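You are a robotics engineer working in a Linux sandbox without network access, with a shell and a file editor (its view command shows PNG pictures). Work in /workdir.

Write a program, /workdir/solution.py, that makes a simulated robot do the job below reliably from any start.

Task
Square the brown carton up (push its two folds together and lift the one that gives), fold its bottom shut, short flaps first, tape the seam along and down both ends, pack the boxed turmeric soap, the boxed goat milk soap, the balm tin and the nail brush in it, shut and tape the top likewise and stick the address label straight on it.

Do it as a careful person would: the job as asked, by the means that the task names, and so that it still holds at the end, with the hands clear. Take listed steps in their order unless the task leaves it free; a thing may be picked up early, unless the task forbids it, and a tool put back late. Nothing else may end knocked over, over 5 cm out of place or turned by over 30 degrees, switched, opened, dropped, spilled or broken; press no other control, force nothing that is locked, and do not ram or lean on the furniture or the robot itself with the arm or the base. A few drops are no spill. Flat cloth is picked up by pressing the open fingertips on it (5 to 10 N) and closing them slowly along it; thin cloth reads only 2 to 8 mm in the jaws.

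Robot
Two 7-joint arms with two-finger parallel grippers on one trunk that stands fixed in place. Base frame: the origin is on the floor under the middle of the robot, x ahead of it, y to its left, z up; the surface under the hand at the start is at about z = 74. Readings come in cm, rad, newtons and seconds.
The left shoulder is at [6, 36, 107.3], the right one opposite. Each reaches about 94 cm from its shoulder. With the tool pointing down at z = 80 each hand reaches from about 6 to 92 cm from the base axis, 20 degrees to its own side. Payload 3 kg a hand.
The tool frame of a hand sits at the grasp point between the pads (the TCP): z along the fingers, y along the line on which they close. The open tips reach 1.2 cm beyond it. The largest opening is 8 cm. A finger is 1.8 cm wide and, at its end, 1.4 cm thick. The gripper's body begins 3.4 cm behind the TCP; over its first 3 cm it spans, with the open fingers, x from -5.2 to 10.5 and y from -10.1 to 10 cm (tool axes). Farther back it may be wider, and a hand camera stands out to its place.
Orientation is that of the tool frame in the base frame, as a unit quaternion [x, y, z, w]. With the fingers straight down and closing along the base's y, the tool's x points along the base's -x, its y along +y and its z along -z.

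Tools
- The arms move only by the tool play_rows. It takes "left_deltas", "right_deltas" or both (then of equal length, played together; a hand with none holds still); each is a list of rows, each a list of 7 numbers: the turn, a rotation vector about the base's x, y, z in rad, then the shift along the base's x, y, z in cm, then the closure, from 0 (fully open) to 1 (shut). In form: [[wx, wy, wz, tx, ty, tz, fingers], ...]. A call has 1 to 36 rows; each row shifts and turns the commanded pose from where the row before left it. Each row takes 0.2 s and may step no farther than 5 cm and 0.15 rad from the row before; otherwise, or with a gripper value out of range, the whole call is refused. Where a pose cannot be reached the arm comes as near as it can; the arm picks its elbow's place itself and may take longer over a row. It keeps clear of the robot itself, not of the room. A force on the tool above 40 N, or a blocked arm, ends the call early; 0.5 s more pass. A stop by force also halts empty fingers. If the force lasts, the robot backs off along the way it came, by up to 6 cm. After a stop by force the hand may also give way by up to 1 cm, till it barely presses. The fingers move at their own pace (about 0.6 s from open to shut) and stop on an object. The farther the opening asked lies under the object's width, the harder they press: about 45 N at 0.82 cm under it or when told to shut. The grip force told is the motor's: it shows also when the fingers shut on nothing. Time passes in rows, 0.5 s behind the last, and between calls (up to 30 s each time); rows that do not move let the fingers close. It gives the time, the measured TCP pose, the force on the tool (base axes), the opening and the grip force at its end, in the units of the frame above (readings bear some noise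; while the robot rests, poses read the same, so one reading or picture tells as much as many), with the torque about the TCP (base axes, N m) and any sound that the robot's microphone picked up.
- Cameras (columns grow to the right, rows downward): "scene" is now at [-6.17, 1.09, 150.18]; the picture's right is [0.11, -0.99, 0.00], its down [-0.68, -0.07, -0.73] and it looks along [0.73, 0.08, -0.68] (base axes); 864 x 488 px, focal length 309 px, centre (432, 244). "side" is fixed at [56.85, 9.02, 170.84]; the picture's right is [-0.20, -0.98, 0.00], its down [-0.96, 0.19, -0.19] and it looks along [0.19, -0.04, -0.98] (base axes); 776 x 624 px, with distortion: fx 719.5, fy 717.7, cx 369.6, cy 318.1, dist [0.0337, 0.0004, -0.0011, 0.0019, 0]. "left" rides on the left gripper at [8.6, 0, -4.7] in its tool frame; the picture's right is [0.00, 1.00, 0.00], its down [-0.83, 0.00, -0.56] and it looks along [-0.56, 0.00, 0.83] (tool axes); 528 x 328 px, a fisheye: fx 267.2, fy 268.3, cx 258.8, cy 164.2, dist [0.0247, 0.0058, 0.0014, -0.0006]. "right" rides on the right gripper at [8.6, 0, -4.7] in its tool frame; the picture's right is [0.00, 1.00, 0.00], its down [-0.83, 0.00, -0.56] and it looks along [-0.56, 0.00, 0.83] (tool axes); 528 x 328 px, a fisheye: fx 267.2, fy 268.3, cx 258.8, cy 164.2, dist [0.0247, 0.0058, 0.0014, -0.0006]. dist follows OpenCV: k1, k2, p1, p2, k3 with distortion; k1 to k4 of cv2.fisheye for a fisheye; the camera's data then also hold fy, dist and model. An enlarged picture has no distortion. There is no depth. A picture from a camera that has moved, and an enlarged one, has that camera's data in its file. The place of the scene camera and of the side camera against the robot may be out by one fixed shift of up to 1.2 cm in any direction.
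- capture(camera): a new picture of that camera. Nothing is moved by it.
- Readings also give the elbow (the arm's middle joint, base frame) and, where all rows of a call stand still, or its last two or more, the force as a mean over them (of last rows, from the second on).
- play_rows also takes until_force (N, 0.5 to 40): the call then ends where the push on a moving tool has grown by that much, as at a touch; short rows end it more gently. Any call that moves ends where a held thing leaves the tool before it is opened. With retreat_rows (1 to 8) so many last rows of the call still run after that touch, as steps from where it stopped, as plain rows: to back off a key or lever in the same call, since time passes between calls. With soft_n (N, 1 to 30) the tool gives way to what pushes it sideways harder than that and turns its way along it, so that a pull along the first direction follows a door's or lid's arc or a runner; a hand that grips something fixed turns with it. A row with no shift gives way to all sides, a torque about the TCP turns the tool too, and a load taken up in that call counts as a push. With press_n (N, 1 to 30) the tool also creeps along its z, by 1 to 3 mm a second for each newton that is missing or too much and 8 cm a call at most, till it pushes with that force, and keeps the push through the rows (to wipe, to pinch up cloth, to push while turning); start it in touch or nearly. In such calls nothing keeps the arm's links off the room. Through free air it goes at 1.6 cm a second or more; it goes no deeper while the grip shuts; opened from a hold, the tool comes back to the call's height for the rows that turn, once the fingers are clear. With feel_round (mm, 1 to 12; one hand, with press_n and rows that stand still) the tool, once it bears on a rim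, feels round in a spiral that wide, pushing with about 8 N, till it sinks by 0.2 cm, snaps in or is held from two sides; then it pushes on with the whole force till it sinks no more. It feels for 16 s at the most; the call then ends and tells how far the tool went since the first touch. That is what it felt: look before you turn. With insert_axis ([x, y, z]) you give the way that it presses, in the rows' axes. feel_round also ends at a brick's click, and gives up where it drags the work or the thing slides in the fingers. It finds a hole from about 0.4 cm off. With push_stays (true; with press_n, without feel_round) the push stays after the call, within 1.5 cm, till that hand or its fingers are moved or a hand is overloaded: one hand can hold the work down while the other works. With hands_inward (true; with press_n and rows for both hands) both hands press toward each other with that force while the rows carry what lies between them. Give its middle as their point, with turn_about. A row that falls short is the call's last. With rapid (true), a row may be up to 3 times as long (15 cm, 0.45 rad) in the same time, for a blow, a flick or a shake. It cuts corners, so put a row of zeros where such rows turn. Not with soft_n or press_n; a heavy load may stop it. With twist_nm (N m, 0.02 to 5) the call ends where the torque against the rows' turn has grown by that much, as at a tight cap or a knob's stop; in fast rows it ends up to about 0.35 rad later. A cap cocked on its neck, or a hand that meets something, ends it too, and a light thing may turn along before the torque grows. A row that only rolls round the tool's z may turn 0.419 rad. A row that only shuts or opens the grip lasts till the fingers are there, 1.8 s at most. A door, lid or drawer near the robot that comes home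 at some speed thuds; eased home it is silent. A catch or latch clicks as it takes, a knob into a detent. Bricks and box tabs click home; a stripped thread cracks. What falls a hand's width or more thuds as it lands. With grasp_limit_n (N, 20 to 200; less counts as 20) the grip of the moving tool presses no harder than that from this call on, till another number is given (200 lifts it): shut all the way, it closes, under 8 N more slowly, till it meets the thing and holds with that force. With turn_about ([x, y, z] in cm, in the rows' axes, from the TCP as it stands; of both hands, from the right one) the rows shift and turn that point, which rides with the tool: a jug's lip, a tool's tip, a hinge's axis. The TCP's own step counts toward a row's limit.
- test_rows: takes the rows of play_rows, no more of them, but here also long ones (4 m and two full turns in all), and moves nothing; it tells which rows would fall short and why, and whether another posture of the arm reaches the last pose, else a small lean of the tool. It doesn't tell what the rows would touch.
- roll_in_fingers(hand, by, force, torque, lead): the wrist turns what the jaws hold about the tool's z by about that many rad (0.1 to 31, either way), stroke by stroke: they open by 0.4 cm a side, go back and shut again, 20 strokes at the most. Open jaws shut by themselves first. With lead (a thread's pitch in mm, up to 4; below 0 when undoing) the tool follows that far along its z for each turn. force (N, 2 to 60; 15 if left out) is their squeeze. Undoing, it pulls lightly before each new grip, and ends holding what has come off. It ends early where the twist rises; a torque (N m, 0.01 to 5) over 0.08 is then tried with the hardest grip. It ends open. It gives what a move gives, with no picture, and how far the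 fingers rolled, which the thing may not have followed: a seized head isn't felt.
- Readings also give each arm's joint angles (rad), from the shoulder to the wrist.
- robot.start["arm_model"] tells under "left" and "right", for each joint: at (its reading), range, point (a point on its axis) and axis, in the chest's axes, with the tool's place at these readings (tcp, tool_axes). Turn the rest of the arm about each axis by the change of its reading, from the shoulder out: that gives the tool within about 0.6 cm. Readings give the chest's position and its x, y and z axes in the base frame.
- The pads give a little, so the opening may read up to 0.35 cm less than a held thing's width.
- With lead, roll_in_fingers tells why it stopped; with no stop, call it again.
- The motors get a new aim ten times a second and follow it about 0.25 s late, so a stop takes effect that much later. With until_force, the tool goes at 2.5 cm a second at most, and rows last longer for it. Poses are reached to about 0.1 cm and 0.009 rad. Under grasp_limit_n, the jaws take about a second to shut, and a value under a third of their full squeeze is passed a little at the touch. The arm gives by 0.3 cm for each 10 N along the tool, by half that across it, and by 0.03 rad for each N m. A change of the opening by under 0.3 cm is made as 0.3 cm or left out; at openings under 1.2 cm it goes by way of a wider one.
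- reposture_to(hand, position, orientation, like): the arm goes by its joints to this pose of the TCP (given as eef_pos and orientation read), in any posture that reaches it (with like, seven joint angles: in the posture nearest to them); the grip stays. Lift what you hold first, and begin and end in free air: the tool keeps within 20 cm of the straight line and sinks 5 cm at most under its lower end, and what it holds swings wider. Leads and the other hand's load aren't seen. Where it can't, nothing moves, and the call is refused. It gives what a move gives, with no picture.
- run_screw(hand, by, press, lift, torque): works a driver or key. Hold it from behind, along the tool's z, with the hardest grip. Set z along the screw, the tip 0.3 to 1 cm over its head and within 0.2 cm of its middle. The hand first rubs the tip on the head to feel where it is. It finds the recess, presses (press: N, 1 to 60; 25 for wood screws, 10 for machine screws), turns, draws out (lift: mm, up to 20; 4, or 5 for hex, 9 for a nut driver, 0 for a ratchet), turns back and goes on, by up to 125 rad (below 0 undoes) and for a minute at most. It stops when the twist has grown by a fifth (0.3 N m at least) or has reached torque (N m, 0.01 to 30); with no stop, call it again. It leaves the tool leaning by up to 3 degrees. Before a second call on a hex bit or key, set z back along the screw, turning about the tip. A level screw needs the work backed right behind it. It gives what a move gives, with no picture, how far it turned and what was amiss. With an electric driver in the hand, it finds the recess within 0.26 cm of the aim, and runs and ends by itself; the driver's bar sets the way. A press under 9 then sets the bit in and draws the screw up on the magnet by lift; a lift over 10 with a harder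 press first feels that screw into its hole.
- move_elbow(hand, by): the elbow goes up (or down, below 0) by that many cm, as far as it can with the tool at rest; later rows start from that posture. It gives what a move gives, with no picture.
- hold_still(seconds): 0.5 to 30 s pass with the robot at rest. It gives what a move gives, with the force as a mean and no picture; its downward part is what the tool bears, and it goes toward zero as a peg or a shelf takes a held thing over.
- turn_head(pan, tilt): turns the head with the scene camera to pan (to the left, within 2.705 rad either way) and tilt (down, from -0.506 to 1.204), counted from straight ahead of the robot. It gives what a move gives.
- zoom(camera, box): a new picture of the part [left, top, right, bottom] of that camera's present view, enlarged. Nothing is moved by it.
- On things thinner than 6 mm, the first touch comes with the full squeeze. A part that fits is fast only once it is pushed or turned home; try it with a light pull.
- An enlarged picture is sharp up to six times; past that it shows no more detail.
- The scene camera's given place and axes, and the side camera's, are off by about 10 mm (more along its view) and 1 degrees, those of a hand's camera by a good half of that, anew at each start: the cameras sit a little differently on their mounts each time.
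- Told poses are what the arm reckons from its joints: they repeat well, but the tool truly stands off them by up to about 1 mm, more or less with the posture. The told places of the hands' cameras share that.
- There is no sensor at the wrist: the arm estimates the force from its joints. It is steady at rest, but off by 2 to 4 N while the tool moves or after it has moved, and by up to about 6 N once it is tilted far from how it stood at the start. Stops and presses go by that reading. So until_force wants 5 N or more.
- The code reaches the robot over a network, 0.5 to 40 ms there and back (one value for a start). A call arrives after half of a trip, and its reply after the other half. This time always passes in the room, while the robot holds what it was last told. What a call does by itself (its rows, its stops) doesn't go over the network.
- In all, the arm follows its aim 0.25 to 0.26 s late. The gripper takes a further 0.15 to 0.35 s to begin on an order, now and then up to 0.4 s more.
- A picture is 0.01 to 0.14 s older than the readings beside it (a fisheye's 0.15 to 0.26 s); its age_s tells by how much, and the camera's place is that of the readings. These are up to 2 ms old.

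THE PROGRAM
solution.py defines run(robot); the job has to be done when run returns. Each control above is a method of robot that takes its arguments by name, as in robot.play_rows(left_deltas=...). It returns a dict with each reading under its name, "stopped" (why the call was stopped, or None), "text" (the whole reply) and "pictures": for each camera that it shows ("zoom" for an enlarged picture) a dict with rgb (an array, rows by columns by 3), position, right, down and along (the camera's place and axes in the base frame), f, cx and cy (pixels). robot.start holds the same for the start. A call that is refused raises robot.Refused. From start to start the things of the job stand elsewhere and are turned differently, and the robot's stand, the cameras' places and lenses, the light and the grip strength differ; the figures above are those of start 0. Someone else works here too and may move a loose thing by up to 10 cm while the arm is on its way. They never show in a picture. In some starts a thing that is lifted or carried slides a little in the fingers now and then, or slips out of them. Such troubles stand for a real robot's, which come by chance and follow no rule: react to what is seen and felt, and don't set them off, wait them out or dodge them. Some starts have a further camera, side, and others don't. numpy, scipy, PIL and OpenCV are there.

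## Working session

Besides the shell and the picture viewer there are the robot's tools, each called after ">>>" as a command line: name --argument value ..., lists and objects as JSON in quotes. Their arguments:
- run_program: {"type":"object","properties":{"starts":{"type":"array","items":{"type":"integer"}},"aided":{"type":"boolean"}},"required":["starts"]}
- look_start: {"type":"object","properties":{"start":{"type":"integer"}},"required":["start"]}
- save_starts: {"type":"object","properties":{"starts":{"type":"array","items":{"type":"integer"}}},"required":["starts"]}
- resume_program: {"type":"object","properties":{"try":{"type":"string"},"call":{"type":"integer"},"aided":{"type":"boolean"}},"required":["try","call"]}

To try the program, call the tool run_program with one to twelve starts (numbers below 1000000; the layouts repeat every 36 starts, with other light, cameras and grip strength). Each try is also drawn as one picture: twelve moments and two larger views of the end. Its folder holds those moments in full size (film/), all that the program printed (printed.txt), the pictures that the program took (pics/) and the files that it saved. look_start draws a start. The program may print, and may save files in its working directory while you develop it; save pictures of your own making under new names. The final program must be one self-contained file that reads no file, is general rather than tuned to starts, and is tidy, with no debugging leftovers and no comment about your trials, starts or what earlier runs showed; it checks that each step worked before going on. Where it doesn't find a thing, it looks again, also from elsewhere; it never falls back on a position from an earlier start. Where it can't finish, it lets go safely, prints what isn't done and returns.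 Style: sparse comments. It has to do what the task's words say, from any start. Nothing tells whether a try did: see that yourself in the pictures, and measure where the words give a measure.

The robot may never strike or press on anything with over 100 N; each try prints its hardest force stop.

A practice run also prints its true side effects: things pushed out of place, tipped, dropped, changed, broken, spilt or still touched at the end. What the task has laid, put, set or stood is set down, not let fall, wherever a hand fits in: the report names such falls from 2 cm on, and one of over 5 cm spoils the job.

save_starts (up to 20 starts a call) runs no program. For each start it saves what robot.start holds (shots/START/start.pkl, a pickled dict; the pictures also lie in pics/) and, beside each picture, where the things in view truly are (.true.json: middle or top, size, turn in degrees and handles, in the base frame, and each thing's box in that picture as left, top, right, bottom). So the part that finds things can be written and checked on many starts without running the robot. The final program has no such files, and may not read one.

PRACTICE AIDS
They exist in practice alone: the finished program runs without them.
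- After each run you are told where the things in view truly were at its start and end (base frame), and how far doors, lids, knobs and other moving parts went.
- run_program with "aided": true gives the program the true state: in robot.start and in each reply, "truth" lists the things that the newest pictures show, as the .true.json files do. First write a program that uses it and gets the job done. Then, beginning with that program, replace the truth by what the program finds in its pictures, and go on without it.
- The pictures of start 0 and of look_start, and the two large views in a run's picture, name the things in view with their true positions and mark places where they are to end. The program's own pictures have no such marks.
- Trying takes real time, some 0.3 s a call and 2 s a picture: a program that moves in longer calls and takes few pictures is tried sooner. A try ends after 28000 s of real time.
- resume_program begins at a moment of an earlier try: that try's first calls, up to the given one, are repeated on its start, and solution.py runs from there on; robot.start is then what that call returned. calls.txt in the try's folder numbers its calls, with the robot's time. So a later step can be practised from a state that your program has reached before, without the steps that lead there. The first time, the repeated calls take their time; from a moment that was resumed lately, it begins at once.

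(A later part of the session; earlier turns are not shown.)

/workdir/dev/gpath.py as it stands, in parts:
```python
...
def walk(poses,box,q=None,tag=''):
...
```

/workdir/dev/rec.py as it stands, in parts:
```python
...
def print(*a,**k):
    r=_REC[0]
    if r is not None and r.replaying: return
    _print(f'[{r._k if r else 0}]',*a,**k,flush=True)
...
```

```bash
cd /workdir && sed -n 1200,1560p solution.py
```

```text
                self.shove(at_height(roll, TABLE + 5.5), 12 * way, press_n=12, insert_axis=[0, 0, -1])
            else:
                self.dangle_gun(end, R, heading(x[2] if roll_up or on_edge else x[2] + 180))
            self.arms.rise(100, 'right')
        raise Failed('the tape gun cannot be brought back to its mat')

    def take_gun(self):
        arms = self.arms
        for _ in range(5):
            if 'right' in self.lost:
                self.recover_gun()
            gun = self.search_with('right', 'tape gun', at_height(self.mats['right'], 77), 170, locate_gun)
            arms.go(right=(at_height(gun, 84.4), tilted(-heading(gun[2])), 0.2))
            seen, share = fit(gun_solids, gun, (1, 1, 5), arms.look('right'), 'red', FINE)
            if share > 0.5 and np.linalg.norm(seen[:2] - gun[:2]) < 1:
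                p, R = at_height(seen, 77.4), tilted(-heading(seen[2]))
                way_up = [(p + up * Z, sideways(R, lean)) for up, lean in ((0.4, 0), (1.8, 20), (2.9, 40), (8, 40))]
                if self.lift('right', (p, R, 0.2), HANDLE, 200, way_up):
                    return
            arms.rise(TABLE + 18, 'right')
        raise Failed('the tape gun cannot be taken')

    def fetch_gun(self):
        """Carries the gun low to the carton's side, sets it upright and sees how it sits in the fingers."""
        arms = self.arms
        for _ in range(4):
            self.slip = np.zeros(3)
            self.take_gun()
            low = TABLE + 5 - self.box.top()[2]
            arms.go(right=[self.gun_at(15, low, 55, -17), self.gun_at(15, low, 90, -13.5)], speed=2)
            self.find_box()
            p, R = arms.measured('right')
            arms.go_towards(viewing(p + 4 * Z, unit(self.box.v - self.box.u), -40, 26))
            self.slip, share = locate_held_gun(arms.look('left'), p, R)
            if arms.holds('right', HANDLE) and share > 0.5 and (np.abs(self.slip) < (1.2, 0.8, 9)).all():
                return
            self.put_back('right')
        raise Failed('the tape gun does not stay in the fingers')

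    def gun_at(self, along, up, slope, across=0):
        """The right hand's pose with the gun's roller there and its handle raised by slope."""
        box = self.box
        nose, face = box.u * cos(slope) - Z * sin(slope), box.u * sin(slope) + Z * cos(slope)
        return allowing_for(self.slip, box.top(along, across, up) - 17.6 * nose + 3.45 * face, frame(box.v, -nose))

    def meet_wall(self, side, start, up, slope):
        """Feels with the roller for the far (1) or near (-1) wall; gives where it bears on it."""
        arms, twists = self.arms, []
        for along in np.arange(start, start - 2.6, -0.25):
            arms.go(right=self.gun_at(side * along, up, slope), speed=0.3)
            twists.append(side * (0.05 * arms.force('right') @ self.box.u - arms.torque('right') @ self.box.v))
            if twists[-1] - min(twists) > 0.48:
                return side * along
        raise Failed('the tape gun does not meet the wall')

    def tape_wall(self, side, start, heights, slope, deepest):
        """Presses the tape on at one height after the other, deeper till more is heard to come off the roll."""
        arms, depth = self.arms, 0.45
        arms.heard.clear()
        wall = self.meet_wall(side, start, heights[0], slope)
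        for count, up in enumerate(heights, 1):
            if arms.heard['rip'] < count:
                arms.go(right=[self.gun_at(wall + side * gap, up, slope) for gap in (0.55 - depth, -depth)], speed=0.5)
            while arms.heard['rip'] < count and depth < deepest:
                depth += 0.4
                arms.go(right=self.gun_at(wall - side * depth, up, slope), speed=0.5)
        return wall - 0.4 * side

    def roll(self, path, up, idle):
        """Rolls along the seam and keeps the push near 10 N; gives the height that it has come to."""
        for along, slope in path:
            self.arms.go(right=self.gun_at(along, up, slope), speed=0.7)
            if not HANDLE - 0.45 < self.arms.opening('right') < HANDLE + 0.12:
                raise Failed('the tape gun catches on the carton')
            up += np.clip(0.02 * (self.arms.force('right')[2] - idle - 10), -0.2, 0.3)
        return up

    def lay_strip(self):
        """Rolls up the far wall, along the seam and down the near wall, while the left hand holds the flaps."""
        arms, box, gun = self.arms, self.box, self.gun_at

        def astride(up):
            R = rot(box.v, -35) @ tilted(-box.u)
            return box.top(-3, 0, up) - R @ vec(0.9, 0, TIP), R, 0

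        def aside(along, across, up):
            R = frame(-box.v * cos(55) - Z * sin(55), box.v * sin(55) - Z * cos(55))
            return box.top(along, across, up) - R @ vec(0.9, 0, TIP), R, 0.5

        arms.go(astride(8))
        arms.go(astride(-1.2), speed=0.6)
        arms.go(right=gun(15, -4.3, 102), speed=1.5)
        arms.raise_elbow('right', max(1, 128 - arms.reply['right_elbow'][2]))
        idle, snug = arms.force('right')[2], arms.opening('right')
        # A weak grip gives way at the walls: it has to press deeper, or with less leverage.
        weak = 1 - ramp(arms.reply['right_gripper_force'], 22, 27)
        far = self.tape_wall(1, 13.7, (-4.3, -2.8, -1.1), 102, 1.2 + 1.8 * weak)
        # Jaws that were pried apart have let the gun slide down a little.
        sag = np.clip(10 * (arms.opening('right') - snug), 0, 1.2)
        corner = ((0.5, -0.2, 102), (0.5, 0.8, 98), (-0.5, 1.3, 92), (-1.5, 1.3, 86))
        arms.go(right=[gun(far + ahead, up + sag, slope) for ahead, up, slope in corner], speed=0.4)
        for up in np.arange(1 + sag, -0.2, -0.15):
            arms.go(right=gun(far - 1.5, up, 86), speed=0.3)
            if arms.force('right')[2] - idle > 6:
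                break
        self.slip[0] -= up - 0.7
        up = self.roll(((9, 86), (7.8, 86), (6.5, 86)), 0.7, idle)
        arms.go(astride(2), speed=0.7)
        arms.go([(astride(4)[0] + 6 * box.v - box.u,), aside(-2, 11, 4), aside(0, 5.8, 1.5)])
        arms.go(aside(0, 5.8, -0.8), speed=0.5)
        up = self.roll(((5.5, 86), (2, 82), (-2, 76), (-6, 68), (-9.5, 61)), up, idle) - 0.75
        corner = ((-10.8, 0.8, 62), (-11.9, 1, 58), (-12.8, 0.3, 45), (-13.3, -1, 28))
        arms.go(right=[gun(along, up + height, slope) for along, height, slope in corner], speed=0.6, turn=0.08)
        near = self.tape_wall(-1, 13, (-1, -2.3, -4.2), 28 - 18 * weak, 1.2 - 0.5 * weak)
        arms.heard.clear()
        for slope in (42, 47, 51, 54, 57, 60):
            arms.go(right=gun(near, -4.2, slope), speed=0.5, turn=0.06)
            if 'snap' in arms.heard:
                break
        self.strip_laid = True
        arms.go(right=gun(-16, -4.2, slope), speed=0.6)
        p, R = gun(-16, -2, slope)
        arms.go([aside(0, 7, 3), aside(-3, 16, 10)], (p - 14 * box.v + 5 * box.u, R), speed=2)
        arms.go(right=(vec(64, -36, 88), sideways(tilted(-X))), speed=2.5)

    def tape(self):
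        arms = self.arms
        if not self.strip_laid:
            self.fetch_gun()
            self.lay_strip()
            self.put_back('right')
        while 'right' in self.lost:
            self.take_gun()
            self.put_back('right')
        box = self.box
        arms.go_towards(viewing(box.top(-11, 0, -3), -box.u, -25, 24), viewing(box.top(11.3, 0, -3), rot(Z, -50) @ box.u, -12, 19))
        near, far = arms.look(*HANDS)
        self.circle_round()
        box.short_flaps[:] = 90
        box = self.find_box((None, None, 90, 90))
        self.strip_laid = False
        down = np.linspace(1, 3.6, 7)
        if min(box.long_flaps) < 65 or not taped([near, far, *self.views], box, np.arange(-10, 11), 0):
            raise Failed('the seam is not taped shut')
        if not (taped([near], box, -11.3, down) and taped([far], box, 11.3, down)):
            raise Failed('the tape does not reach down both ends')
        box.long_flaps[:] = 90

    # ---- packing

    def find_good(self, name):
        """Also renews the places of the goods that stand round it."""
        def locate(*where):
            found = {other: locate_good(other, *where) for other in GOODS if other not in self.packed}
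            self.goods.update({other: x for other, (x, share) in found.items() if share > SEEN})
            return found[name]
        return self.search_with('left', name, at_height(self.mats['left'], MAT + 2), 200, locate)

    def round_about(self, name):
        """What stands round one of the goods: the label feeder, the carton, the wall and the other goods."""
        blocks = [(self.feeder, 12, 11.8, FEEDER), (self.box.x, 25, 29, self.box.height + 10), (vec(60, 72, 0), 80, 40, 200)]
        return blocks + [(x, GOODS[other].length, GOODS[other].width, MAT + GOODS[other].height)
                         for other, x in self.goods.items() if other not in {name} | self.packed]

    def grasp(self, name, x, tilt):
        """The way of taking one of the goods that leaves the hand most room, and that room."""
        good, obstacles = GOODS[name], self.round_about(name)
        opening = min(good.width + 2.2, 8)

        def option(yaw, lean):
            R = rot(heading(yaw), lean) @ tilted(heading(yaw), tilt)
            lowest = np.abs(R[2]) @ vec(0.9, opening / 2 + 1.4, TIP)
            pose = at_height(x, x[3] + max(good.height - good.depth, lowest + 0.2)), R, 1 - opening / 8
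            room = min(clearance(hand_points(*pose), obstacles), 1.5)
            return room - 0.07 * abs(lean), pose, room

        yaws = range(0, 300, 15) if name == 'balm tin' else [yaw for yaw in x[2] + np.arange(-180, 361, 180) if -10 < yaw < 300]
        return max((option(yaw, lean) for yaw in yaws for lean in (0, 10, -10)), key=lambda result: result[0])[1:]

    def drag_clear(self, name, x, tilt):
        """Draws one of the goods by its top to a place on the mat where the fingers fit round it."""
        arms, good, mat = self.arms, GOODS[name], self.mats['left']
        rim = at_height(x, MAT) + good.shape[:, :2] @ rot(Z, -x[2])[:2]

        def worth(shift):
            overhang = np.abs((at_height(x, 0) + shift - at_height(mat, 0)) @ rot(Z, mat[2]))[:2] + 2.5 - np.divide(MATS['left'], 2)
            overlap = -clearance(np.vstack([rim + shift / 2, rim + shift]), self.round_about(name))
            room = self.grasp(name, x + np.r_[shift[:2], 0, 0], tilt)[1]
            return room - 0.15 * np.linalg.norm(shift) - 2 * max(*overhang, overlap, 0)

        shift = max((far * heading(way) for far in (2, 3.5, 5, 7) for way in range(0, 360, 30)), key=worth)
        _, R, _ = self.grasp(name, x + np.r_[shift[:2], 0, 0], tilt)[0]
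        p = at_height(x, x[3] + good.height + np.abs(R[2]) @ vec(0.9, 1.4, TIP))
        arms.go([(p + 13 * Z, R, 1), (p + Z,)])
        arms.go([(p - 0.7 * Z,), (p - 0.7 * Z + shift,)], speed=0.4)

    def take_good(self, name, tilt):
        arms, good = self.arms, GOODS[name]
        for _ in range(6):
            x = self.find_good(name)
            (p, R, closure), room = self.grasp(name, x, tilt)
            if room < 0.1:
                self.drag_clear(name, x, tilt)
            else:
                arms.go([(p + 14 * Z, R, closure), (p + 7 * Z,)])
                seen, share = fit(good.solids, x, (0.6, 0.6, 5, 0.2), arms.look('left'), good.tone, FINE)
                still_there = share > 0.4 and np.linalg.norm(seen[:2] - x[:2]) < 1
                if still_there and self.lift('left', (p, R, closure), good.width, 20, [(p + 4 * Z,)]):
                    return
            arms.rise(TABLE + 20, 'left')
        raise Failed(f'the {name} cannot be taken')

    def stow(self, name, across, base, tilt):
        """Sets the held thing down in the carton; False if it has slipped or doesn't get down there."""
        arms, good = self.arms, GOODS[name]
        arms.rise(95.5, 'left')
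        arms.go((at_height(self.box.top(0, across), 95.5), tilted(np.sign(across) * self.box.v, tilt)))
        x, share = locate_standing(arms.look(*HANDS), [self.box.x], UPRIGHT)
        if share > SEEN:
            self.box = Carton(x, UPRIGHT)
        if not arms.holds('left', good.width):
            return False
        p = at_height(self.box.top(0, across), base + good.height - good.depth)
        arms.go((at_height(p, 89), tilted(np.sign(across) * self.box.v, tilt)), speed=2)
        arms.go((p,), speed=1, until_force=8)
        if arms.pose['left'][0][2] > p[2] + 1.5:
            arms.rise(98, 'left')
            return False
        if 'soap' in name:
            arms.go((arms.pose['left'][0] - 1.2 * self.box.v,), speed=0.4)
        arms.release('left', self.taken.pop('left')[2])
        self.packed.add(name)
        arms.go([(arms.pose['left'][0] + 4 * Z,), (at_height(p, 98),)], speed=1.5)
        return True

    def pack(self):
        """Stacks the soaps and the brush against the right wall and stands the tin beside them."""
        arms = self.arms
        arms.go_towards(PARKED['left'], viewing(self.box.top(), -self.box.v, -20, 38))
        arms.raise_elbow()
        label = self.find_label()
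        self.feeder = label[:3] + np.r_[2.6 * heading(label[2])[:2], 0]
        for name, across, base, tilt in PACKING:
            for _ in range(4):
                if name not in self.packed:
                    self.take_good(name, tilt)
                    if not self.stow(name, across, base, tilt):
                        self.put_back('left')
            if name not in self.packed:
                raise Failed(f'the {name} does not go in')
        arms.grip('left', 0, grasp_limit_n=200)
        self.find_box()

    # ---- labelling

    def find_label(self):
        middle = vec(self.mats['left'][0] + 18, self.mats['left'][1] - 7, FEEDER)
        return self.search_with('left', 'label', middle, 180, locate_label)

    @staticmethod
    def pinching(tip, ahead, slope, closure=1):
        """A hand's pose for holding a sheet by its faces, the fingers pointing ahead and down by slope."""
        R = frame(ahead * cos(slope) - Z * sin(slope), np.cross(ahead, Z))
        return tip - TIP * R[:, 2], R, closure

    def peel_label(self):
        arms = self.arms
        arms.go(right=PARKED['right'])
        x = self.find_label()

        def peeling(ahead, up, closure=1):
            return self.pinching(at_height(x, FEEDER + up) + (ahead - LABEL[0] / 2) * heading(x[2]), heading(x[2]), 44, closure)

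        arms.go([peeling(-4, 8, 0.6), peeling(-2, 0.2, 0.6)])
        arms.go(peeling(1.55, 0.2, 0.6), speed=0.7)
        arms.go([peeling(1.55, 0.2, 0.8)] * 3 + [peeling(1.9, 1.3, 0.8)], speed=0.4)
        arms.go(peeling(2, 1.7))
        arms.grip('left', 1)
        self.label = 'held'
        arms.go([peeling(*point) for point in ((2.7, 4), (3, 7), (2, 10), (-4, 14))], speed=0.8)

    def take_label(self):
        """Brings the label over the carton and sees how it sits in the fingers."""
        arms = self.arms
        for _ in range(3):
            if not self.label:
                self.peel_label()
            box = self.find_box()
            watching = viewing(box.top(2.6, ASIDE, 11), rot(Z, -55) @ box.u, -20, 25)
            arms.go(self.pinching(box.top(-1, ASIDE, 14), box.u, 40), watching[:2] + (1,), speed=2)
            self.slip, share = locate_held_label(arms.look('right'), *arms.measured('left'))
            if share > 0.5:
                return
            self.label = None
        raise Failed('the label does not come off its feeder')

    def pressing(self, along, up, lean=0, across=ASIDE):
        box = self.box
        R = frame(lean * (0.5 * box.v - 0.2 * box.u) - Z, box.u)
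        return box.top(along, across, up + 0.7) - TIP * R[:, 2], R, 1

    def lay_label(self):
        """Lays the label on the left half of the top; the right hand pins its end while the left lets go."""
        arms, box, pressing = self.arms, self.box, self.pressing

        def laying(along, up, slope):
            return allowing_for(self.slip, *self.pinching(box.top(along, ASIDE, up), box.u, slope)[:2])

        arms.go(right=(box.top(8, -14, 14), tilted(box.u)))
        arms.go([laying(*point) for point in ((-1, 8, 45), (-1.5, 6.5, 45), (-3, 4, 47), (-3.6, 2.05, 47))], speed=0.6)
        self.label = 'laid'
        arms.go(right=[pressing(8, 8, 1, -4), pressing(4.2, 3, 1)])
        arms.go(right=pressing(4.2, -0.7, 1), speed=0.5)
        p, R, _ = arms.pose['left']
        apart = R[:, 1] * np.sign(R[2, 1])
        arms.go([(p + apart / 2, R, 0.87), (p + apart, R, 0.75)], speed=0.3)
        arms.go((p + apart - 5 * box.u + 0.5 * Z,), speed=0.4)
        arms.go((p + 8 * (Z + box.v - box.u),))

    def stick_label(self):
        arms, pressing = self.arms, self.pressing
        if self.label != 'laid':
            self.take_label()
            self.lay_label()
        arms.go(PARKED['left'], pressing(4.2, 2, 1))
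        for along in (2, 0, -2.2, -4.4):
            arms.go(right=[pressing(along, 2), pressing(along, 0.5)], speed=1)
            arms.go(right=[pressing(along, -1.1)] * 3 + [pressing(along, 2)], speed=0.5)
        arms.rise(self.box.height + 20)

    def check_label(self):
        box = self.find_box()
        x, share = locate_label(self.views, box.top(0, ASIDE), 4, box.top()[2])
        if share < 0.5 or abs(wrap(x[2] - box.x[2], 180)) > 6:
            raise Failed('the label is not seen lying straight on the top')


def run(robot):
    job = Job(robot)
    steps = [('survey the table', job.survey),
             ('open the folds', job.open_folds),
             ('square the carton up', job.square),
             ('stand it on end', job.stand_up),
             ("fold the bottom's short flaps", job.fold_short_flaps),
             ("fold the bottom's long flaps", job.fold_long_flaps),
             ('tape the bottom', job.tape),
             ('turn the carton over', job.turn_over),
             ('spread the top flaps', job.spread_flaps),
             ('pack the goods', job.pack),
             ("fold the top's short flaps", job.fold_short_flaps),
             ("fold the top's long flaps", job.fold_long_flaps),
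             ('tape the top', job.tape),
             ('stick the label on', job.stick_label),
             ('check the label', job.check_label)]
    for i, (_, step) in enumerate(steps):
        try:
            job.attempt(step)
        except Failed as trouble:
            print(f'Stopped: {trouble}. Not done: {"; ".join(name for name, _ in steps[i:])}.')
            return
    print('The carton is packed, taped and labelled.')
```

```bash
cd /workdir && cat dev/final.sh && python - <<'E'
import re,ast,collections
src=open('solution.py').read()
t=ast.parse(src)
names=[]
for n in ast.walk(t):
    if isinstance(n,(ast.FunctionDef,ast.ClassDef)): names.append(n.name)
for n in t.body:
    if isinstance(n,ast.Assign):
        for tg in n.targets:
            for m in ast.walk(tg):
                if isinstance(m,ast.Name): names.append(m.id)
for n in set(names):
    if len(re.findall(r'\b'+n+r'\b',src))<2: print('unused',n)
for tone in 'brown cream crimson green orange red yellow white'.split():
    print(tone, src.count("'"+tone+"'"))
print(max(len(l) for l in src.splitlines()))
E
```

```text
#!/bin/bash
cd /workdir; cat src/*.py > solution.py; python3 -m py_compile solution.py && echo built; rm -rf __pycache__
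unused run
brown 7
cream 3
crimson 4
green 4
orange 2
red 6
yellow 2
white 6
146
```

```bash
cd /workdir && cat > dev/final.sh <<'E'
#!/bin/bash
cd /workdir
python3 - <<'P'
import glob,re
parts=[open(f).read() for f in sorted(glob.glob('src/*.py'))]
s=''.join(parts)
s=re.sub(r'\n+(# -{20,})',r'\n\n\n\1',s)
s=re.sub(r'\n{4,}','\n\n\n',s)
open('solution.py','w').write(s)
P
python3 -m py_compile solution.py && echo built; rm -rf __pycache__
E
dev/final.sh; grep -n -B3 -A2 "^# -----" solution.py | head -50; cp solution.py dev/final_c15.py
```

```text
built
93-    return {h: [pose[h] for pose in poses] for h in HANDS}
94-
95-
96:# ---------------------------------------------------------------- vision
97-
98-FOCAL, WIDE, HIGH = 267.0, 720, 400
--
313-    return best
314-
315-
316:# ---------------------------------------------------------------- motion
317-
318-def attitude(h, R):
--
448-        return views
449-
450-
451:# ---------------------------------------------------------------- the things
452-
453-LONG, SHORT, TALL, FLAP, CARD = 22.0, 15.0, 9.6, 7.6, 0.35
--
674-    return min(gaps)
675-
676-
677:# ---------------------------------------------------------------- the job
678-
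679-SEEN = 0.6
```

>>> run_program --starts '[156,157,158,159,160,161,162,163,164,165,166,167]'

```text
start 156: the program ran to its end; ended at 1025 s after 635 calls; force stops 0; side effects: none; picture: runs/118_start156/film.png
truly, at the start (base frame, cm): brown carton middle [71.9, 2.9, 74.2], turned -94.0 degrees; boxed turmeric soap middle [62.6, 22.8, 75.8], turned -91.0 degrees; brown carton inside top [67.7, 3.2, 81.8], turned -94.0 degrees; boxed goat milk soap middle [63.3, 34.8, 75.8], turned -86.0 degrees; balm tin middle [72.5, 21.7, 75.8], turned -93.0 degrees; nail brush middle [73.6, 33.7, 75.9], turned -99.0 degrees; address label middle [84.9, 21.2, 81.5], turned -102.0 degrees; brown carton back bottom flap middle [62.3, -11.4, 75.1], turned to 0.0 degrees (shut 90.0, open 0.0); brown carton right bottom flap middle [62.4, -14.9, 74.4], turned to -0.0 degrees (shut 90.0, open 0.0); brown carton back wall middle [70.9, -12.0, 75.1], turned to 178.0 degrees (shut 90.0, open 0.0); goods mat middle [68.1, 28.5, 74.2], turned -93.0 degrees; brown carton front bottom flap middle [63.3, 3.5, 74.2], turned to 0.0 degrees (shut 90.0, open 0.0); brown carton back top flap middle [79.5, -12.6, 75.1], turned to 0.0 degrees (shut 90.0, open 0.0); brown carton left bottom flap middle [63.9, 7.0, 74.8], turned to 0.0 degrees (shut 90.0, open 0.0); brown carton left wall middle [72.2, 6.4, 74.8], turned to 2.0 degrees (shut 90.0, open 0.0); red tape gun middle [75.0, -37.1, 77.4], turned 1.0 degrees
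truly, at the end (base frame, cm): brown carton middle [67.4, 2.1, 79.0], turned -17.0 degrees; boxed turmeric soap middle [64.3, -7.9, 75.6], turned 73.0 degrees; brown carton inside top [65.1, -5.2, 74.8], turned -17.0 degrees; boxed goat milk soap middle [64.0, -8.5, 78.2], turned -107.0 degrees; balm tin middle [66.5, -1.1, 75.6], turned -20.0 degrees; nail brush middle [64.4, -7.3, 81.0], turned -108.0 degrees; address label middle [65.9, -1.7, 84.0], turned -107.0 degrees; brown carton back top flap middle [64.2, -9.0, 83.8], turned to 90.3 degrees (shut 90.0, open 0.0); brown carton front top flap middle [66.2, -1.5, 83.8], turned to 90.4 degrees (shut 90.0, open 0.0); brown carton right top flap middle [72.2, -7.5, 83.3], turned to 91.3 degrees (shut 90.0, open 0.0); brown carton left top flap middle [58.2, -3.0, 83.3], turned to 92.4 degrees (shut 90.0, open 0.0); brown carton back wall middle [63.0, -12.6, 79.0], turned to 91.0 degrees (shut 90.0, open 0.0); brown carton right wall middle [75.9, -8.6, 79.0], turned to 89.0 degrees (shut 90.0, open 0.0); brown carton left wall middle [54.5, -1.9, 79.0], turned to 89.0 degrees (shut 90.0, open 0.0); brown carton back bottom flap middle [64.2, -9.0, 74.2], turned to 90.0 degrees (shut 90.0, open 0.0); brown carton front bottom flap middle [66.2, -1.5, 74.2], turned to 90.0 degrees (shut 90.0, open 0.0)
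truly, parts that move: brown carton back bottom flap turns from 90 (shut) to 0 (open) degrees: 0 at the start, -1.9 to 90.5 on the way, 90 at the end; brown carton right bottom flap turns from 90 (shut) to 0 (open) degrees: -0 at the start, -0.5 to 157.8 on the way, 89.7 at the end; brown carton back wall turns from 90 (shut) to 0 (open) degrees: 178 at the start, 45.1 to 178 on the way, 91 at the end; brown carton front bottom flap turns from 90 (shut) to 0 (open) degrees: 0 at the start, 0 to 90.5 on the way, 90 at the end; brown carton back top flap turns from 90 (shut) to 0 (open) degrees: 0 at the start, -96 to 90.4 on the way, 90.3 at the end; brown carton left bottom flap turns from 90 (shut) to 0 (open) degrees: 0 at the start, 0 to 158.5 on the way, 89.9 at the end; brown carton left wall turns from 90 (shut) to 0 (open) degrees: 2 at the start, 2 to 134.9 on the way, 89 at the end; brown carton left top flap turns from 90 (shut) to 0 (open) degrees: 0 at the start, -16.8 to 157.5 on the way, 92.4 at the end
The carton is packed, taped and labelled.

start 157: the program ran to its end; ended at 937 s after 572 calls; force stops 0; side effects: none; picture: runs/118_start157/film.png
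truly, at the start (base frame, cm): brown carton middle [69.5, -0.1, 74.2], turned -71.0 degrees; boxed turmeric soap middle [59.7, 21.8, 75.8], turned -87.0 degrees; brown carton inside top [65.5, -1.5, 81.8], turned -71.0 degrees; boxed goat milk soap middle [59.6, 33.8, 75.8], turned -82.0 degrees; balm tin middle [69.7, 21.4, 75.8], turned -89.0 degrees; nail brush middle [70.0, 33.4, 75.9], turned -95.0 degrees; address label middle [88.0, 23.2, 81.5], turned -71.0 degrees; brown carton back bottom flap middle [66.2, -17.1, 75.1], turned to 0.0 degrees (shut 90.0, open 0.0); brown carton back wall middle [74.4, -14.3, 75.1], turned to 178.0 degrees (shut 90.0, open 0.0); brown carton front bottom flap middle [61.4, -2.9, 74.2], turned to 0.0 degrees (shut 90.0, open 0.0); goods mat middle [64.9, 27.8, 74.2], turned -89.0 degrees; brown carton left bottom flap middle [60.6, 0.5, 74.8], turned to 0.0 degrees (shut 90.0, open 0.0); brown carton left wall middle [68.4, 3.2, 74.8], turned to 2.0 degrees (shut 90.0, open 0.0); brown carton back top flap middle [82.5, -11.5, 75.1], turned to 0.0 degrees (shut 90.0, open 0.0); brown carton front top flap middle [77.7, 2.7, 74.2], turned to 0.0 degrees (shut 90.0, open 0.0); red tape gun middle [75.1, -37.9, 77.4], turned 21.0 degrees
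truly, at the end (base frame, cm): brown carton middle [67.8, 1.6, 79.0], turned -17.0 degrees; boxed turmeric soap middle [64.8, -8.8, 75.6], turned 73.0 degrees; brown carton inside top [65.6, -5.7, 74.8], turned -17.0 degrees; boxed goat milk soap middle [64.7, -9.1, 78.2], turned -107.0 degrees; balm tin middle [67.1, -1.6, 75.6], turned -62.0 degrees; nail brush middle [65.2, -7.9, 81.0], turned 73.0 degrees; address label middle [66.5, -2.1, 84.0], turned -107.0 degrees; brown carton back top flap middle [64.8, -9.5, 83.8], turned to 90.3 degrees (shut 90.0, open 0.0); brown carton front top flap middle [66.7, -2.0, 83.8], turned to 90.4 degrees (shut 90.0, open 0.0); brown carton right top flap middle [72.8, -8.0, 83.3], turned to 92.4 degrees (shut 90.0, open 0.0); brown carton left top flap middle [58.7, -3.5, 83.3], turned to 92.3 degrees (shut 90.0, open 0.0); brown carton back wall middle [63.7, -13.2, 79.0], turned to 91.5 degrees (shut 90.0, open 0.0); brown carton left wall middle [55.1, -2.5, 79.0], turned to 88.5 degrees (shut 90.0, open 0.0); brown carton right wall middle [76.5, -9.0, 79.0], turned to 88.5 degrees (shut 90.0, open 0.0); brown carton back bottom flap middle [64.8, -9.5, 74.2], turned to 90.0 degrees (shut 90.0, open 0.0); brown carton front bottom flap middle [66.7, -2.0, 74.2], turned to 90.0 degrees (shut 90.0, open 0.0)
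truly, parts that move: brown carton back bottom flap turns from 90 (shut) to 0 (open) degrees: 0 at the start, -1.9 to 90.4 on the way, 90 at the end; brown carton back wall turns from 90 (shut) to 0 (open) degrees: 178 at the start, 45.5 to 178 on the way, 91.5 at the end; brown carton front bottom flap turns from 90 (shut) to 0 (open) degrees: 0 at the start, 0 to 90.5 on the way, 90 at the end; brown carton left bottom flap turns from 90 (shut) to 0 (open) degrees: 0 at the start, 0 to 158.2 on the way, 89.9 at the end; brown carton left wall turns from 90 (shut) to 0 (open) degrees: 2 at the start, 2 to 134.5 on the way, 88.5 at the end; brown carton back top flap turns from 90 (shut) to 0 (open) degrees: 0 at the start, -95.4 to 90.4 on the way, 90.3 at the end; brown carton front top flap turns from 90 (shut) to 0 (open) degrees: 0 at the start, -96.3 to 90.4 on the way, 90.4 at the end; brown carton left top flap turns from 90 (shut) to 0 (open) degrees: 0 at the start, -19.1 to 157 on the way, 92.3 at the end
The carton is packed, taped and labelled.

start 158: the program ran to its end; ended at 955 s after 580 calls; force stops 0; side effects: none; picture: runs/118_start158/film.png
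truly, at the start (base frame, cm): brown carton middle [67.8, 3.6, 74.2], turned -92.0 degrees; boxed turmeric soap middle [62.0, 23.9, 75.8], turned -90.0 degrees; brown carton inside top [63.6, 3.8, 81.8], turned -92.0 degrees; boxed goat milk soap middle [62.5, 35.9, 75.8], turned -85.0 degrees; balm tin middle [71.9, 22.9, 75.8], turned -93.0 degrees; nail brush middle [72.9, 34.9, 75.9], turned -99.0 degrees; address label middle [85.3, 23.3, 81.5], turned -112.0 degrees; brown carton back bottom flap middle [58.7, -11.1, 75.1], turned to 0.0 degrees (shut 90.0, open 0.0); brown carton back wall middle [67.3, -11.4, 75.1], turned to 178.0 degrees (shut 90.0, open 0.0); brown carton back top flap middle [76.0, -11.6, 75.1], turned to 0.0 degrees (shut 90.0, open 0.0); brown carton front bottom flap middle [59.2, 3.9, 74.2], turned to 0.0 degrees (shut 90.0, open 0.0); brown carton left bottom flap middle [59.7, 7.4, 74.8], turned to 0.0 degrees (shut 90.0, open 0.0); brown carton left wall middle [67.9, 7.1, 74.8], turned to 2.0 degrees (shut 90.0, open 0.0); brown carton front top flap middle [76.4, 3.3, 74.2], turned to 0.0 degrees (shut 90.0, open 0.0); brown carton left top flap middle [76.2, 6.9, 74.8], turned to 0.0 degrees (shut 90.0, open 0.0); red tape gun middle [75.0, -37.6, 77.4], turned -5.0 degrees
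truly, at the end (base frame, cm): brown carton middle [67.8, 2.4, 79.0], turned -18.0 degrees; boxed turmeric soap middle [64.7, -7.9, 75.7], turned -108.0 degrees; brown carton inside top [65.5, -4.9, 74.8], turned -18.0 degrees; boxed goat milk soap middle [64.6, -8.2, 78.3], turned 72.0 degrees; balm tin middle [66.9, -0.8, 75.7], turned -35.0 degrees; nail brush middle [64.9, -6.8, 81.0], turned 72.0 degrees; address label middle [66.4, -1.3, 84.0], turned -107.0 degrees; brown carton back top flap middle [64.4, -8.6, 83.8], turned to 90.4 degrees (shut 90.0, open 0.0); brown carton front top flap middle [66.6, -1.2, 83.8], turned to 90.5 degrees (shut 90.0, open 0.0); brown carton right top flap middle [72.5, -7.2, 83.2], turned to 93.2 degrees (shut 90.0, open 0.0); brown carton left top flap middle [58.5, -2.7, 83.2], turned to 92.9 degrees (shut 90.0, open 0.0); brown carton back wall middle [63.2, -12.2, 79.0], turned to 90.5 degrees (shut 90.0, open 0.0); brown carton right wall middle [76.2, -8.3, 79.0], turned to 89.5 degrees (shut 90.0, open 0.0); brown carton left wall middle [54.9, -1.5, 79.0], turned to 89.5 degrees (shut 90.0, open 0.0); brown carton back bottom flap middle [64.4, -8.6, 74.2], turned to 90.0 degrees (shut 90.0, open 0.0); brown carton front bottom flap middle [66.6, -1.2, 74.2], turned to 90.0 degrees (shut 90.0, open 0.0)
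truly, parts that move: brown carton back bottom flap turns from 90 (shut) to 0 (open) degrees: 0 at the start, -1.9 to 90.5 on the way, 90 at the end; brown carton back wall turns from 90 (shut) to 0 (open) degrees: 178 at the start, 45 to 178 on the way, 90.5 at the end; brown carton back top flap turns from 90 (shut) to 0 (open) degrees: 0 at the start, -96.5 to 90.5 on the way, 90.4 at the end; brown carton front bottom flap turns from 90 (shut) to 0 (open) degrees: 0 at the start, 0 to 90.5 on the way, 90 at the end; brown carton left bottom flap turns from 90 (shut) to 0 (open) degrees: 0 at the start, 0 to 158.7 on the way, 90.1 at the end; brown carton left wall turns from 90 (shut) to 0 (open) degrees: 2 at the start, 2 to 135 on the way, 89.5 at the end; brown carton front top flap turns from 90 (shut) to 0 (open) degrees: 0 at the start, -96.4 to 90.5 on the way, 90.5 at the end; brown carton left top flap turns from 90 (shut) to 0 (open) degrees: 0 at the start, -16.2 to 154.4 on the way, 92.9 at the end
The carton is packed, taped and labelled.

start 159: the program ran to its end; ended at 947 s after 594 calls; force stops 0; side effects: none; picture: runs/118_start159/film.png
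truly, at the start (base frame, cm): brown carton middle [70.9, 2.3, 74.2], turned -94.0 degrees; boxed turmeric soap middle [63.9, 21.7, 75.8], turned -88.0 degrees; brown carton inside top [66.7, 2.6, 81.8], turned -94.0 degrees; boxed goat milk soap middle [64.0, 33.7, 75.8], turned -83.0 degrees; balm tin middle [73.9, 21.1, 75.8], turned -90.0 degrees; nail brush middle [74.3, 33.1, 75.9], turned -96.0 degrees; address label middle [88.0, 26.0, 81.5], turned -118.0 degrees; brown carton back bottom flap middle [61.2, -12.0, 75.1], turned to 0.0 degrees (shut 90.0, open 0.0); brown carton back wall middle [69.8, -12.6, 75.1], turned to 178.0 degrees (shut 90.0, open 0.0); brown carton front bottom flap middle [62.3, 2.9, 74.2], turned to 0.0 degrees (shut 90.0, open 0.0); brown carton left bottom flap middle [63.0, 6.4, 74.8], turned to 0.0 degrees (shut 90.0, open 0.0); brown carton left wall middle [71.2, 5.8, 74.8], turned to 2.0 degrees (shut 90.0, open 0.0); brown carton back top flap middle [78.5, -13.3, 75.1], turned to 0.0 degrees (shut 90.0, open 0.0); brown carton front top flap middle [79.6, 1.7, 74.2], turned to 0.0 degrees (shut 90.0, open 0.0); brown carton left top flap middle [79.4, 5.2, 74.8], turned to 0.0 degrees (shut 90.0, open 0.0); goods mat middle [69.1, 27.7, 74.2], turned -90.0 degrees
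truly, at the end (base frame, cm): brown carton middle [67.5, 2.4, 79.0], turned -18.0 degrees; boxed turmeric soap middle [64.4, -7.6, 75.6], turned -107.0 degrees; brown carton inside top [65.2, -4.9, 74.8], turned -18.0 degrees; boxed goat milk soap middle [64.1, -8.2, 78.2], turned -108.0 degrees; balm tin middle [66.6, -0.8, 75.6], turned -51.0 degrees; nail brush middle [64.6, -6.9, 81.0], turned -107.0 degrees; address label middle [65.9, -1.3, 84.0], turned -107.0 degrees; brown carton back top flap middle [64.1, -8.6, 83.8], turned to 90.3 degrees (shut 90.0, open 0.0); brown carton front top flap middle [66.3, -1.2, 83.8], turned to 90.4 degrees (shut 90.0, open 0.0); brown carton left top flap middle [58.2, -2.7, 83.3], turned to 92.0 degrees (shut 90.0, open 0.0); brown carton right top flap middle [72.2, -7.2, 83.3], turned to 92.0 degrees (shut 90.0, open 0.0); brown carton back wall middle [62.9, -12.3, 79.0], turned to 90.4 degrees (shut 90.0, open 0.0); brown carton left wall middle [54.5, -1.6, 79.0], turned to 89.6 degrees (shut 90.0, open 0.0); brown carton right wall middle [75.9, -8.3, 79.0], turned to 89.6 degrees (shut 90.0, open 0.0); brown carton back bottom flap middle [64.1, -8.6, 74.2], turned to 90.0 degrees (shut 90.0, open 0.0); brown carton front bottom flap middle [66.3, -1.2, 74.2], turned to 90.0 degrees (shut 90.0, open 0.0)
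truly, parts that move: brown carton back bottom flap turns from 90 (shut) to 0 (open) degrees: 0 at the start, -1.9 to 90.5 on the way, 90 at the end; brown carton back wall turns from 90 (shut) to 0 (open) degrees: 178 at the start, 45 to 178 on the way, 90.4 at the end; brown carton front bottom flap turns from 90 (shut) to 0 (open) degrees: 0 at the start, 0 to 90.5 on the way, 90 at the end; brown carton left bottom flap turns from 90 (shut) to 0 (open) degrees: 0 at the start, 0 to 157.9 on the way, 89.8 at the end; brown carton left wall turns from 90 (shut) to 0 (open) degrees: 2 at the start, 2 to 135 on the way, 89.6 at the end; brown carton back top flap turns from 90 (shut) to 0 (open) degrees: 0 at the start, -95.5 to 90.4 on the way, 90.3 at the end; brown carton front top flap turns from 90 (shut) to 0 (open) degrees: 0 at the start, -95.8 to 90.5 on the way, 90.4 at the end; brown carton left top flap turns from 90 (shut) to 0 (open) degrees: 0 at the start, -17.7 to 156.6 on the way, 92 at the end
The carton is packed, taped and labelled.

start 160: the program ran to its end; ended at 966 s after 604 calls; force stops 0; side effects: none; picture: runs/118_start160/film.png
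truly, at the start (base frame, cm): brown carton middle [71.1, 1.3, 74.2], turned -78.0 degrees; boxed turmeric soap middle [61.0, 23.5, 75.8], turned -89.0 degrees; brown carton inside top [67.0, 0.5, 81.8], turned -78.0 degrees; boxed goat milk soap middle [61.3, 35.5, 75.8], turned -84.0 degrees; balm tin middle [71.0, 22.7, 75.8], turned -91.0 degrees; nail brush middle [71.7, 34.7, 75.9], turned -97.0 degrees; address label middle [87.3, 24.5, 81.5], turned -100.0 degrees; brown carton front bottom flap middle [62.7, -0.4, 74.2], turned to 0.0 degrees (shut 90.0, open 0.0); brown carton left bottom flap middle [62.4, 3.1, 74.8], turned to 0.0 degrees (shut 90.0, open 0.0); brown carton back bottom flap middle [65.7, -15.1, 75.1], turned to 0.0 degrees (shut 90.0, open 0.0); brown carton right bottom flap middle [66.8, -18.4, 74.4], turned to -0.0 degrees (shut 90.0, open 0.0); brown carton left wall middle [70.4, 4.8, 74.8], turned to 2.0 degrees (shut 90.0, open 0.0); goods mat middle [66.3, 29.4, 74.2], turned -91.0 degrees; brown carton back wall middle [74.2, -13.3, 75.1], turned to 178.0 degrees (shut 90.0, open 0.0); brown carton left top flap middle [78.5, 6.5, 74.8], turned to 0.0 degrees (shut 90.0, open 0.0); brown carton front top flap middle [79.6, 3.1, 74.2], turned to 0.0 degrees (shut 90.0, open 0.0)
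truly, at the end (base frame, cm): brown carton middle [67.7, 2.4, 79.0], turned -18.0 degrees; boxed turmeric soap middle [64.5, -7.7, 75.6], turned -108.0 degrees; brown carton inside top [65.4, -4.9, 74.8], turned -18.0 degrees; boxed goat milk soap middle [64.4, -8.2, 78.2], turned -108.0 degrees; balm tin middle [66.9, -0.7, 75.7], turned -19.0 degrees; nail brush middle [64.9, -6.7, 81.0], turned 73.0 degrees; address label middle [66.3, -1.3, 84.0], turned -107.0 degrees; brown carton back top flap middle [64.4, -8.6, 83.8], turned to 90.4 degrees (shut 90.0, open 0.0); brown carton front top flap middle [66.6, -1.2, 83.8], turned to 90.5 degrees (shut 90.0, open 0.0); brown carton left top flap middle [58.5, -2.6, 83.2], turned to 93.0 degrees (shut 90.0, open 0.0); brown carton right top flap middle [72.5, -7.2, 83.2], turned to 93.0 degrees (shut 90.0, open 0.0); brown carton back wall middle [63.2, -12.3, 79.0], turned to 90.9 degrees (shut 90.0, open 0.0); brown carton left wall middle [54.8, -1.5, 79.0], turned to 89.1 degrees (shut 90.0, open 0.0); brown carton right wall middle [76.1, -8.4, 79.0], turned to 89.1 degrees (shut 90.0, open 0.0); brown carton back bottom flap middle [64.4, -8.6, 74.2], turned to 90.0 degrees (shut 90.0, open 0.0); brown carton front bottom flap middle [66.6, -1.2, 74.2], turned to 90.0 degrees (shut 90.0, open 0.0)
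truly, parts that move: brown carton front bottom flap turns from 90 (shut) to 0 (open) degrees: 0 at the start, 0 to 90.5 on the way, 90 at the end; brown carton left bottom flap turns from 90 (shut) to 0 (open) degrees: 0 at the start, 0 to 157 on the way, 89.7 at the end; brown carton back bottom flap turns from 90 (shut) to 0 (open) degrees: 0 at the start, -1.9 to 90.4 on the way, 90 at the end; brown carton right bottom flap turns from 90 (shut) to 0 (open) degrees: -0 at the start, -0.1 to 156.2 on the way, 89.7 at the end; brown carton left wall turns from 90 (shut) to 0 (open) degrees: 2 at the start, 2 to 134.9 on the way, 89.1 at the end; brown carton back wall turns from 90 (shut) to 0 (open) degrees: 178 at the start, 45.1 to 178 on the way, 90.9 at the end; brown carton left top flap turns from 90 (shut) to 0 (open) degrees: 0 at the start, -18.3 to 158.3 on the way, 93 at the end; brown carton front top flap turns from 90 (shut) to 0 (open) degrees: 0 at the start, -97.4 to 90.5 on the way, 90.5 at the end
The carton is packed, taped and labelled.

start 161: the program ran to its end; ended at 919 s after 573 calls; force stops 0; side effects: none; picture: runs/118_start161/film.png
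truly, at the start (base frame, cm): brown carton middle [67.8, -0.1, 74.2], turned -89.0 degrees; boxed turmeric soap middle [63.2, 24.2, 75.8], turned -92.0 degrees; brown carton inside top [63.6, -0.2, 81.9], turned -89.0 degrees; boxed goat milk soap middle [64.2, 36.2, 75.8], turned -87.0 degrees; balm tin middle [73.2, 22.9, 75.8], turned -95.0 degrees; nail brush middle [74.5, 34.9, 75.9], turned -101.0 degrees; address label middle [86.1, 24.0, 81.5], turned -90.0 degrees; brown carton front bottom flap middle [59.2, -0.3, 74.2], turned to 0.0 degrees (shut 90.0, open 0.0); brown carton left bottom flap middle [59.5, 3.2, 74.9], turned to 0.0 degrees (shut 90.0, open 0.0); brown carton back bottom flap middle [59.5, -15.3, 75.1], turned to 0.0 degrees (shut 90.0, open 0.0); goods mat middle [68.9, 29.8, 74.2], turned -95.0 degrees; brown carton left wall middle [67.7, 3.4, 74.8], turned to 2.0 degrees (shut 90.0, open 0.0); brown carton back wall middle [68.2, -15.1, 75.1], turned to 178.0 degrees (shut 90.0, open 0.0); brown carton left top flap middle [76.0, 3.6, 74.8], turned to 0.0 degrees (shut 90.0, open 0.0); brown carton front top flap middle [76.5, 0.1, 74.2], turned to 0.1 degrees (shut 90.0, open 0.0); brown carton back top flap middle [76.8, -14.9, 75.1], turned to 0.0 degrees (shut 90.0, open 0.0)
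truly, at the end (base frame, cm): brown carton middle [67.4, 2.7, 79.0], turned -18.0 degrees; boxed turmeric soap middle [64.2, -7.5, 75.7], turned -108.0 degrees; brown carton inside top [65.0, -4.6, 74.8], turned -18.0 degrees; boxed goat milk soap middle [64.1, -8.0, 78.2], turned 73.0 degrees; balm tin middle [66.4, -0.5, 75.7], turned -22.0 degrees; nail brush middle [64.5, -6.6, 81.0], turned -107.0 degrees; address label middle [65.6, -1.2, 84.0], turned -107.0 degrees; brown carton back top flap middle [64.0, -8.4, 83.8], turned to 90.4 degrees (shut 90.0, open 0.0); brown carton front top flap middle [66.2, -1.0, 83.8], turned to 90.5 degrees (shut 90.0, open 0.0); brown carton right top flap middle [72.1, -6.9, 83.2], turned to 92.9 degrees (shut 90.0, open 0.0); brown carton left top flap middle [58.1, -2.4, 83.2], turned to 93.3 degrees (shut 90.0, open 0.0); brown carton back wall middle [62.8, -12.0, 79.0], turned to 90.5 degrees (shut 90.0, open 0.0); brown carton right wall middle [75.7, -8.1, 79.0], turned to 89.5 degrees (shut 90.0, open 0.0); brown carton left wall middle [54.4, -1.3, 79.0], turned to 89.5 degrees (shut 90.0, open 0.0); brown carton back bottom flap middle [64.0, -8.4, 74.2], turned to 90.0 degrees (shut 90.0, open 0.0); brown carton front bottom flap middle [66.2, -1.0, 74.2], turned to 90.0 degrees (shut 90.0, open 0.0)
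truly, parts that move: brown carton front bottom flap turns from 90 (shut) to 0 (open) degrees: 0 at the start, 0 to 90.5 on the way, 90 at the end; brown carton left bottom flap turns from 90 (shut) to 0 (open) degrees: 0 at the start, 0 to 158.1 on the way, 89.9 at the end; brown carton back bottom flap turns from 90 (shut) to 0 (open) degrees: 0 at the start, -1.9 to 90.5 on the way, 90 at the end; brown carton left wall turns from 90 (shut) to 0 (open) degrees: 2 at the start, 2 to 134.6 on the way, 89.5 at the end; brown carton back wall turns from 90 (shut) to 0 (open) degrees: 178 at the start, 45.4 to 178 on the way, 90.5 at the end; brown carton left top flap turns from 90 (shut) to 0 (open) degrees: 0 at the start, -17.2 to 157.9 on the way, 93.3 at the end; brown carton front top flap turns from 90 (shut) to 0 (open) degrees: 0.1 at the start, -97.3 to 90.5 on the way, 90.5 at the end; brown carton back top flap turns from 90 (shut) to 0 (open) degrees: 0 at the start, -96.5 to 90.5 on the way, 90.4 at the end
The carton is packed, taped and labelled.

start 162: the program ran to its end; ended at 915 s after 569 calls; force stops 0; side effects: none; picture: runs/118_start162/film.png
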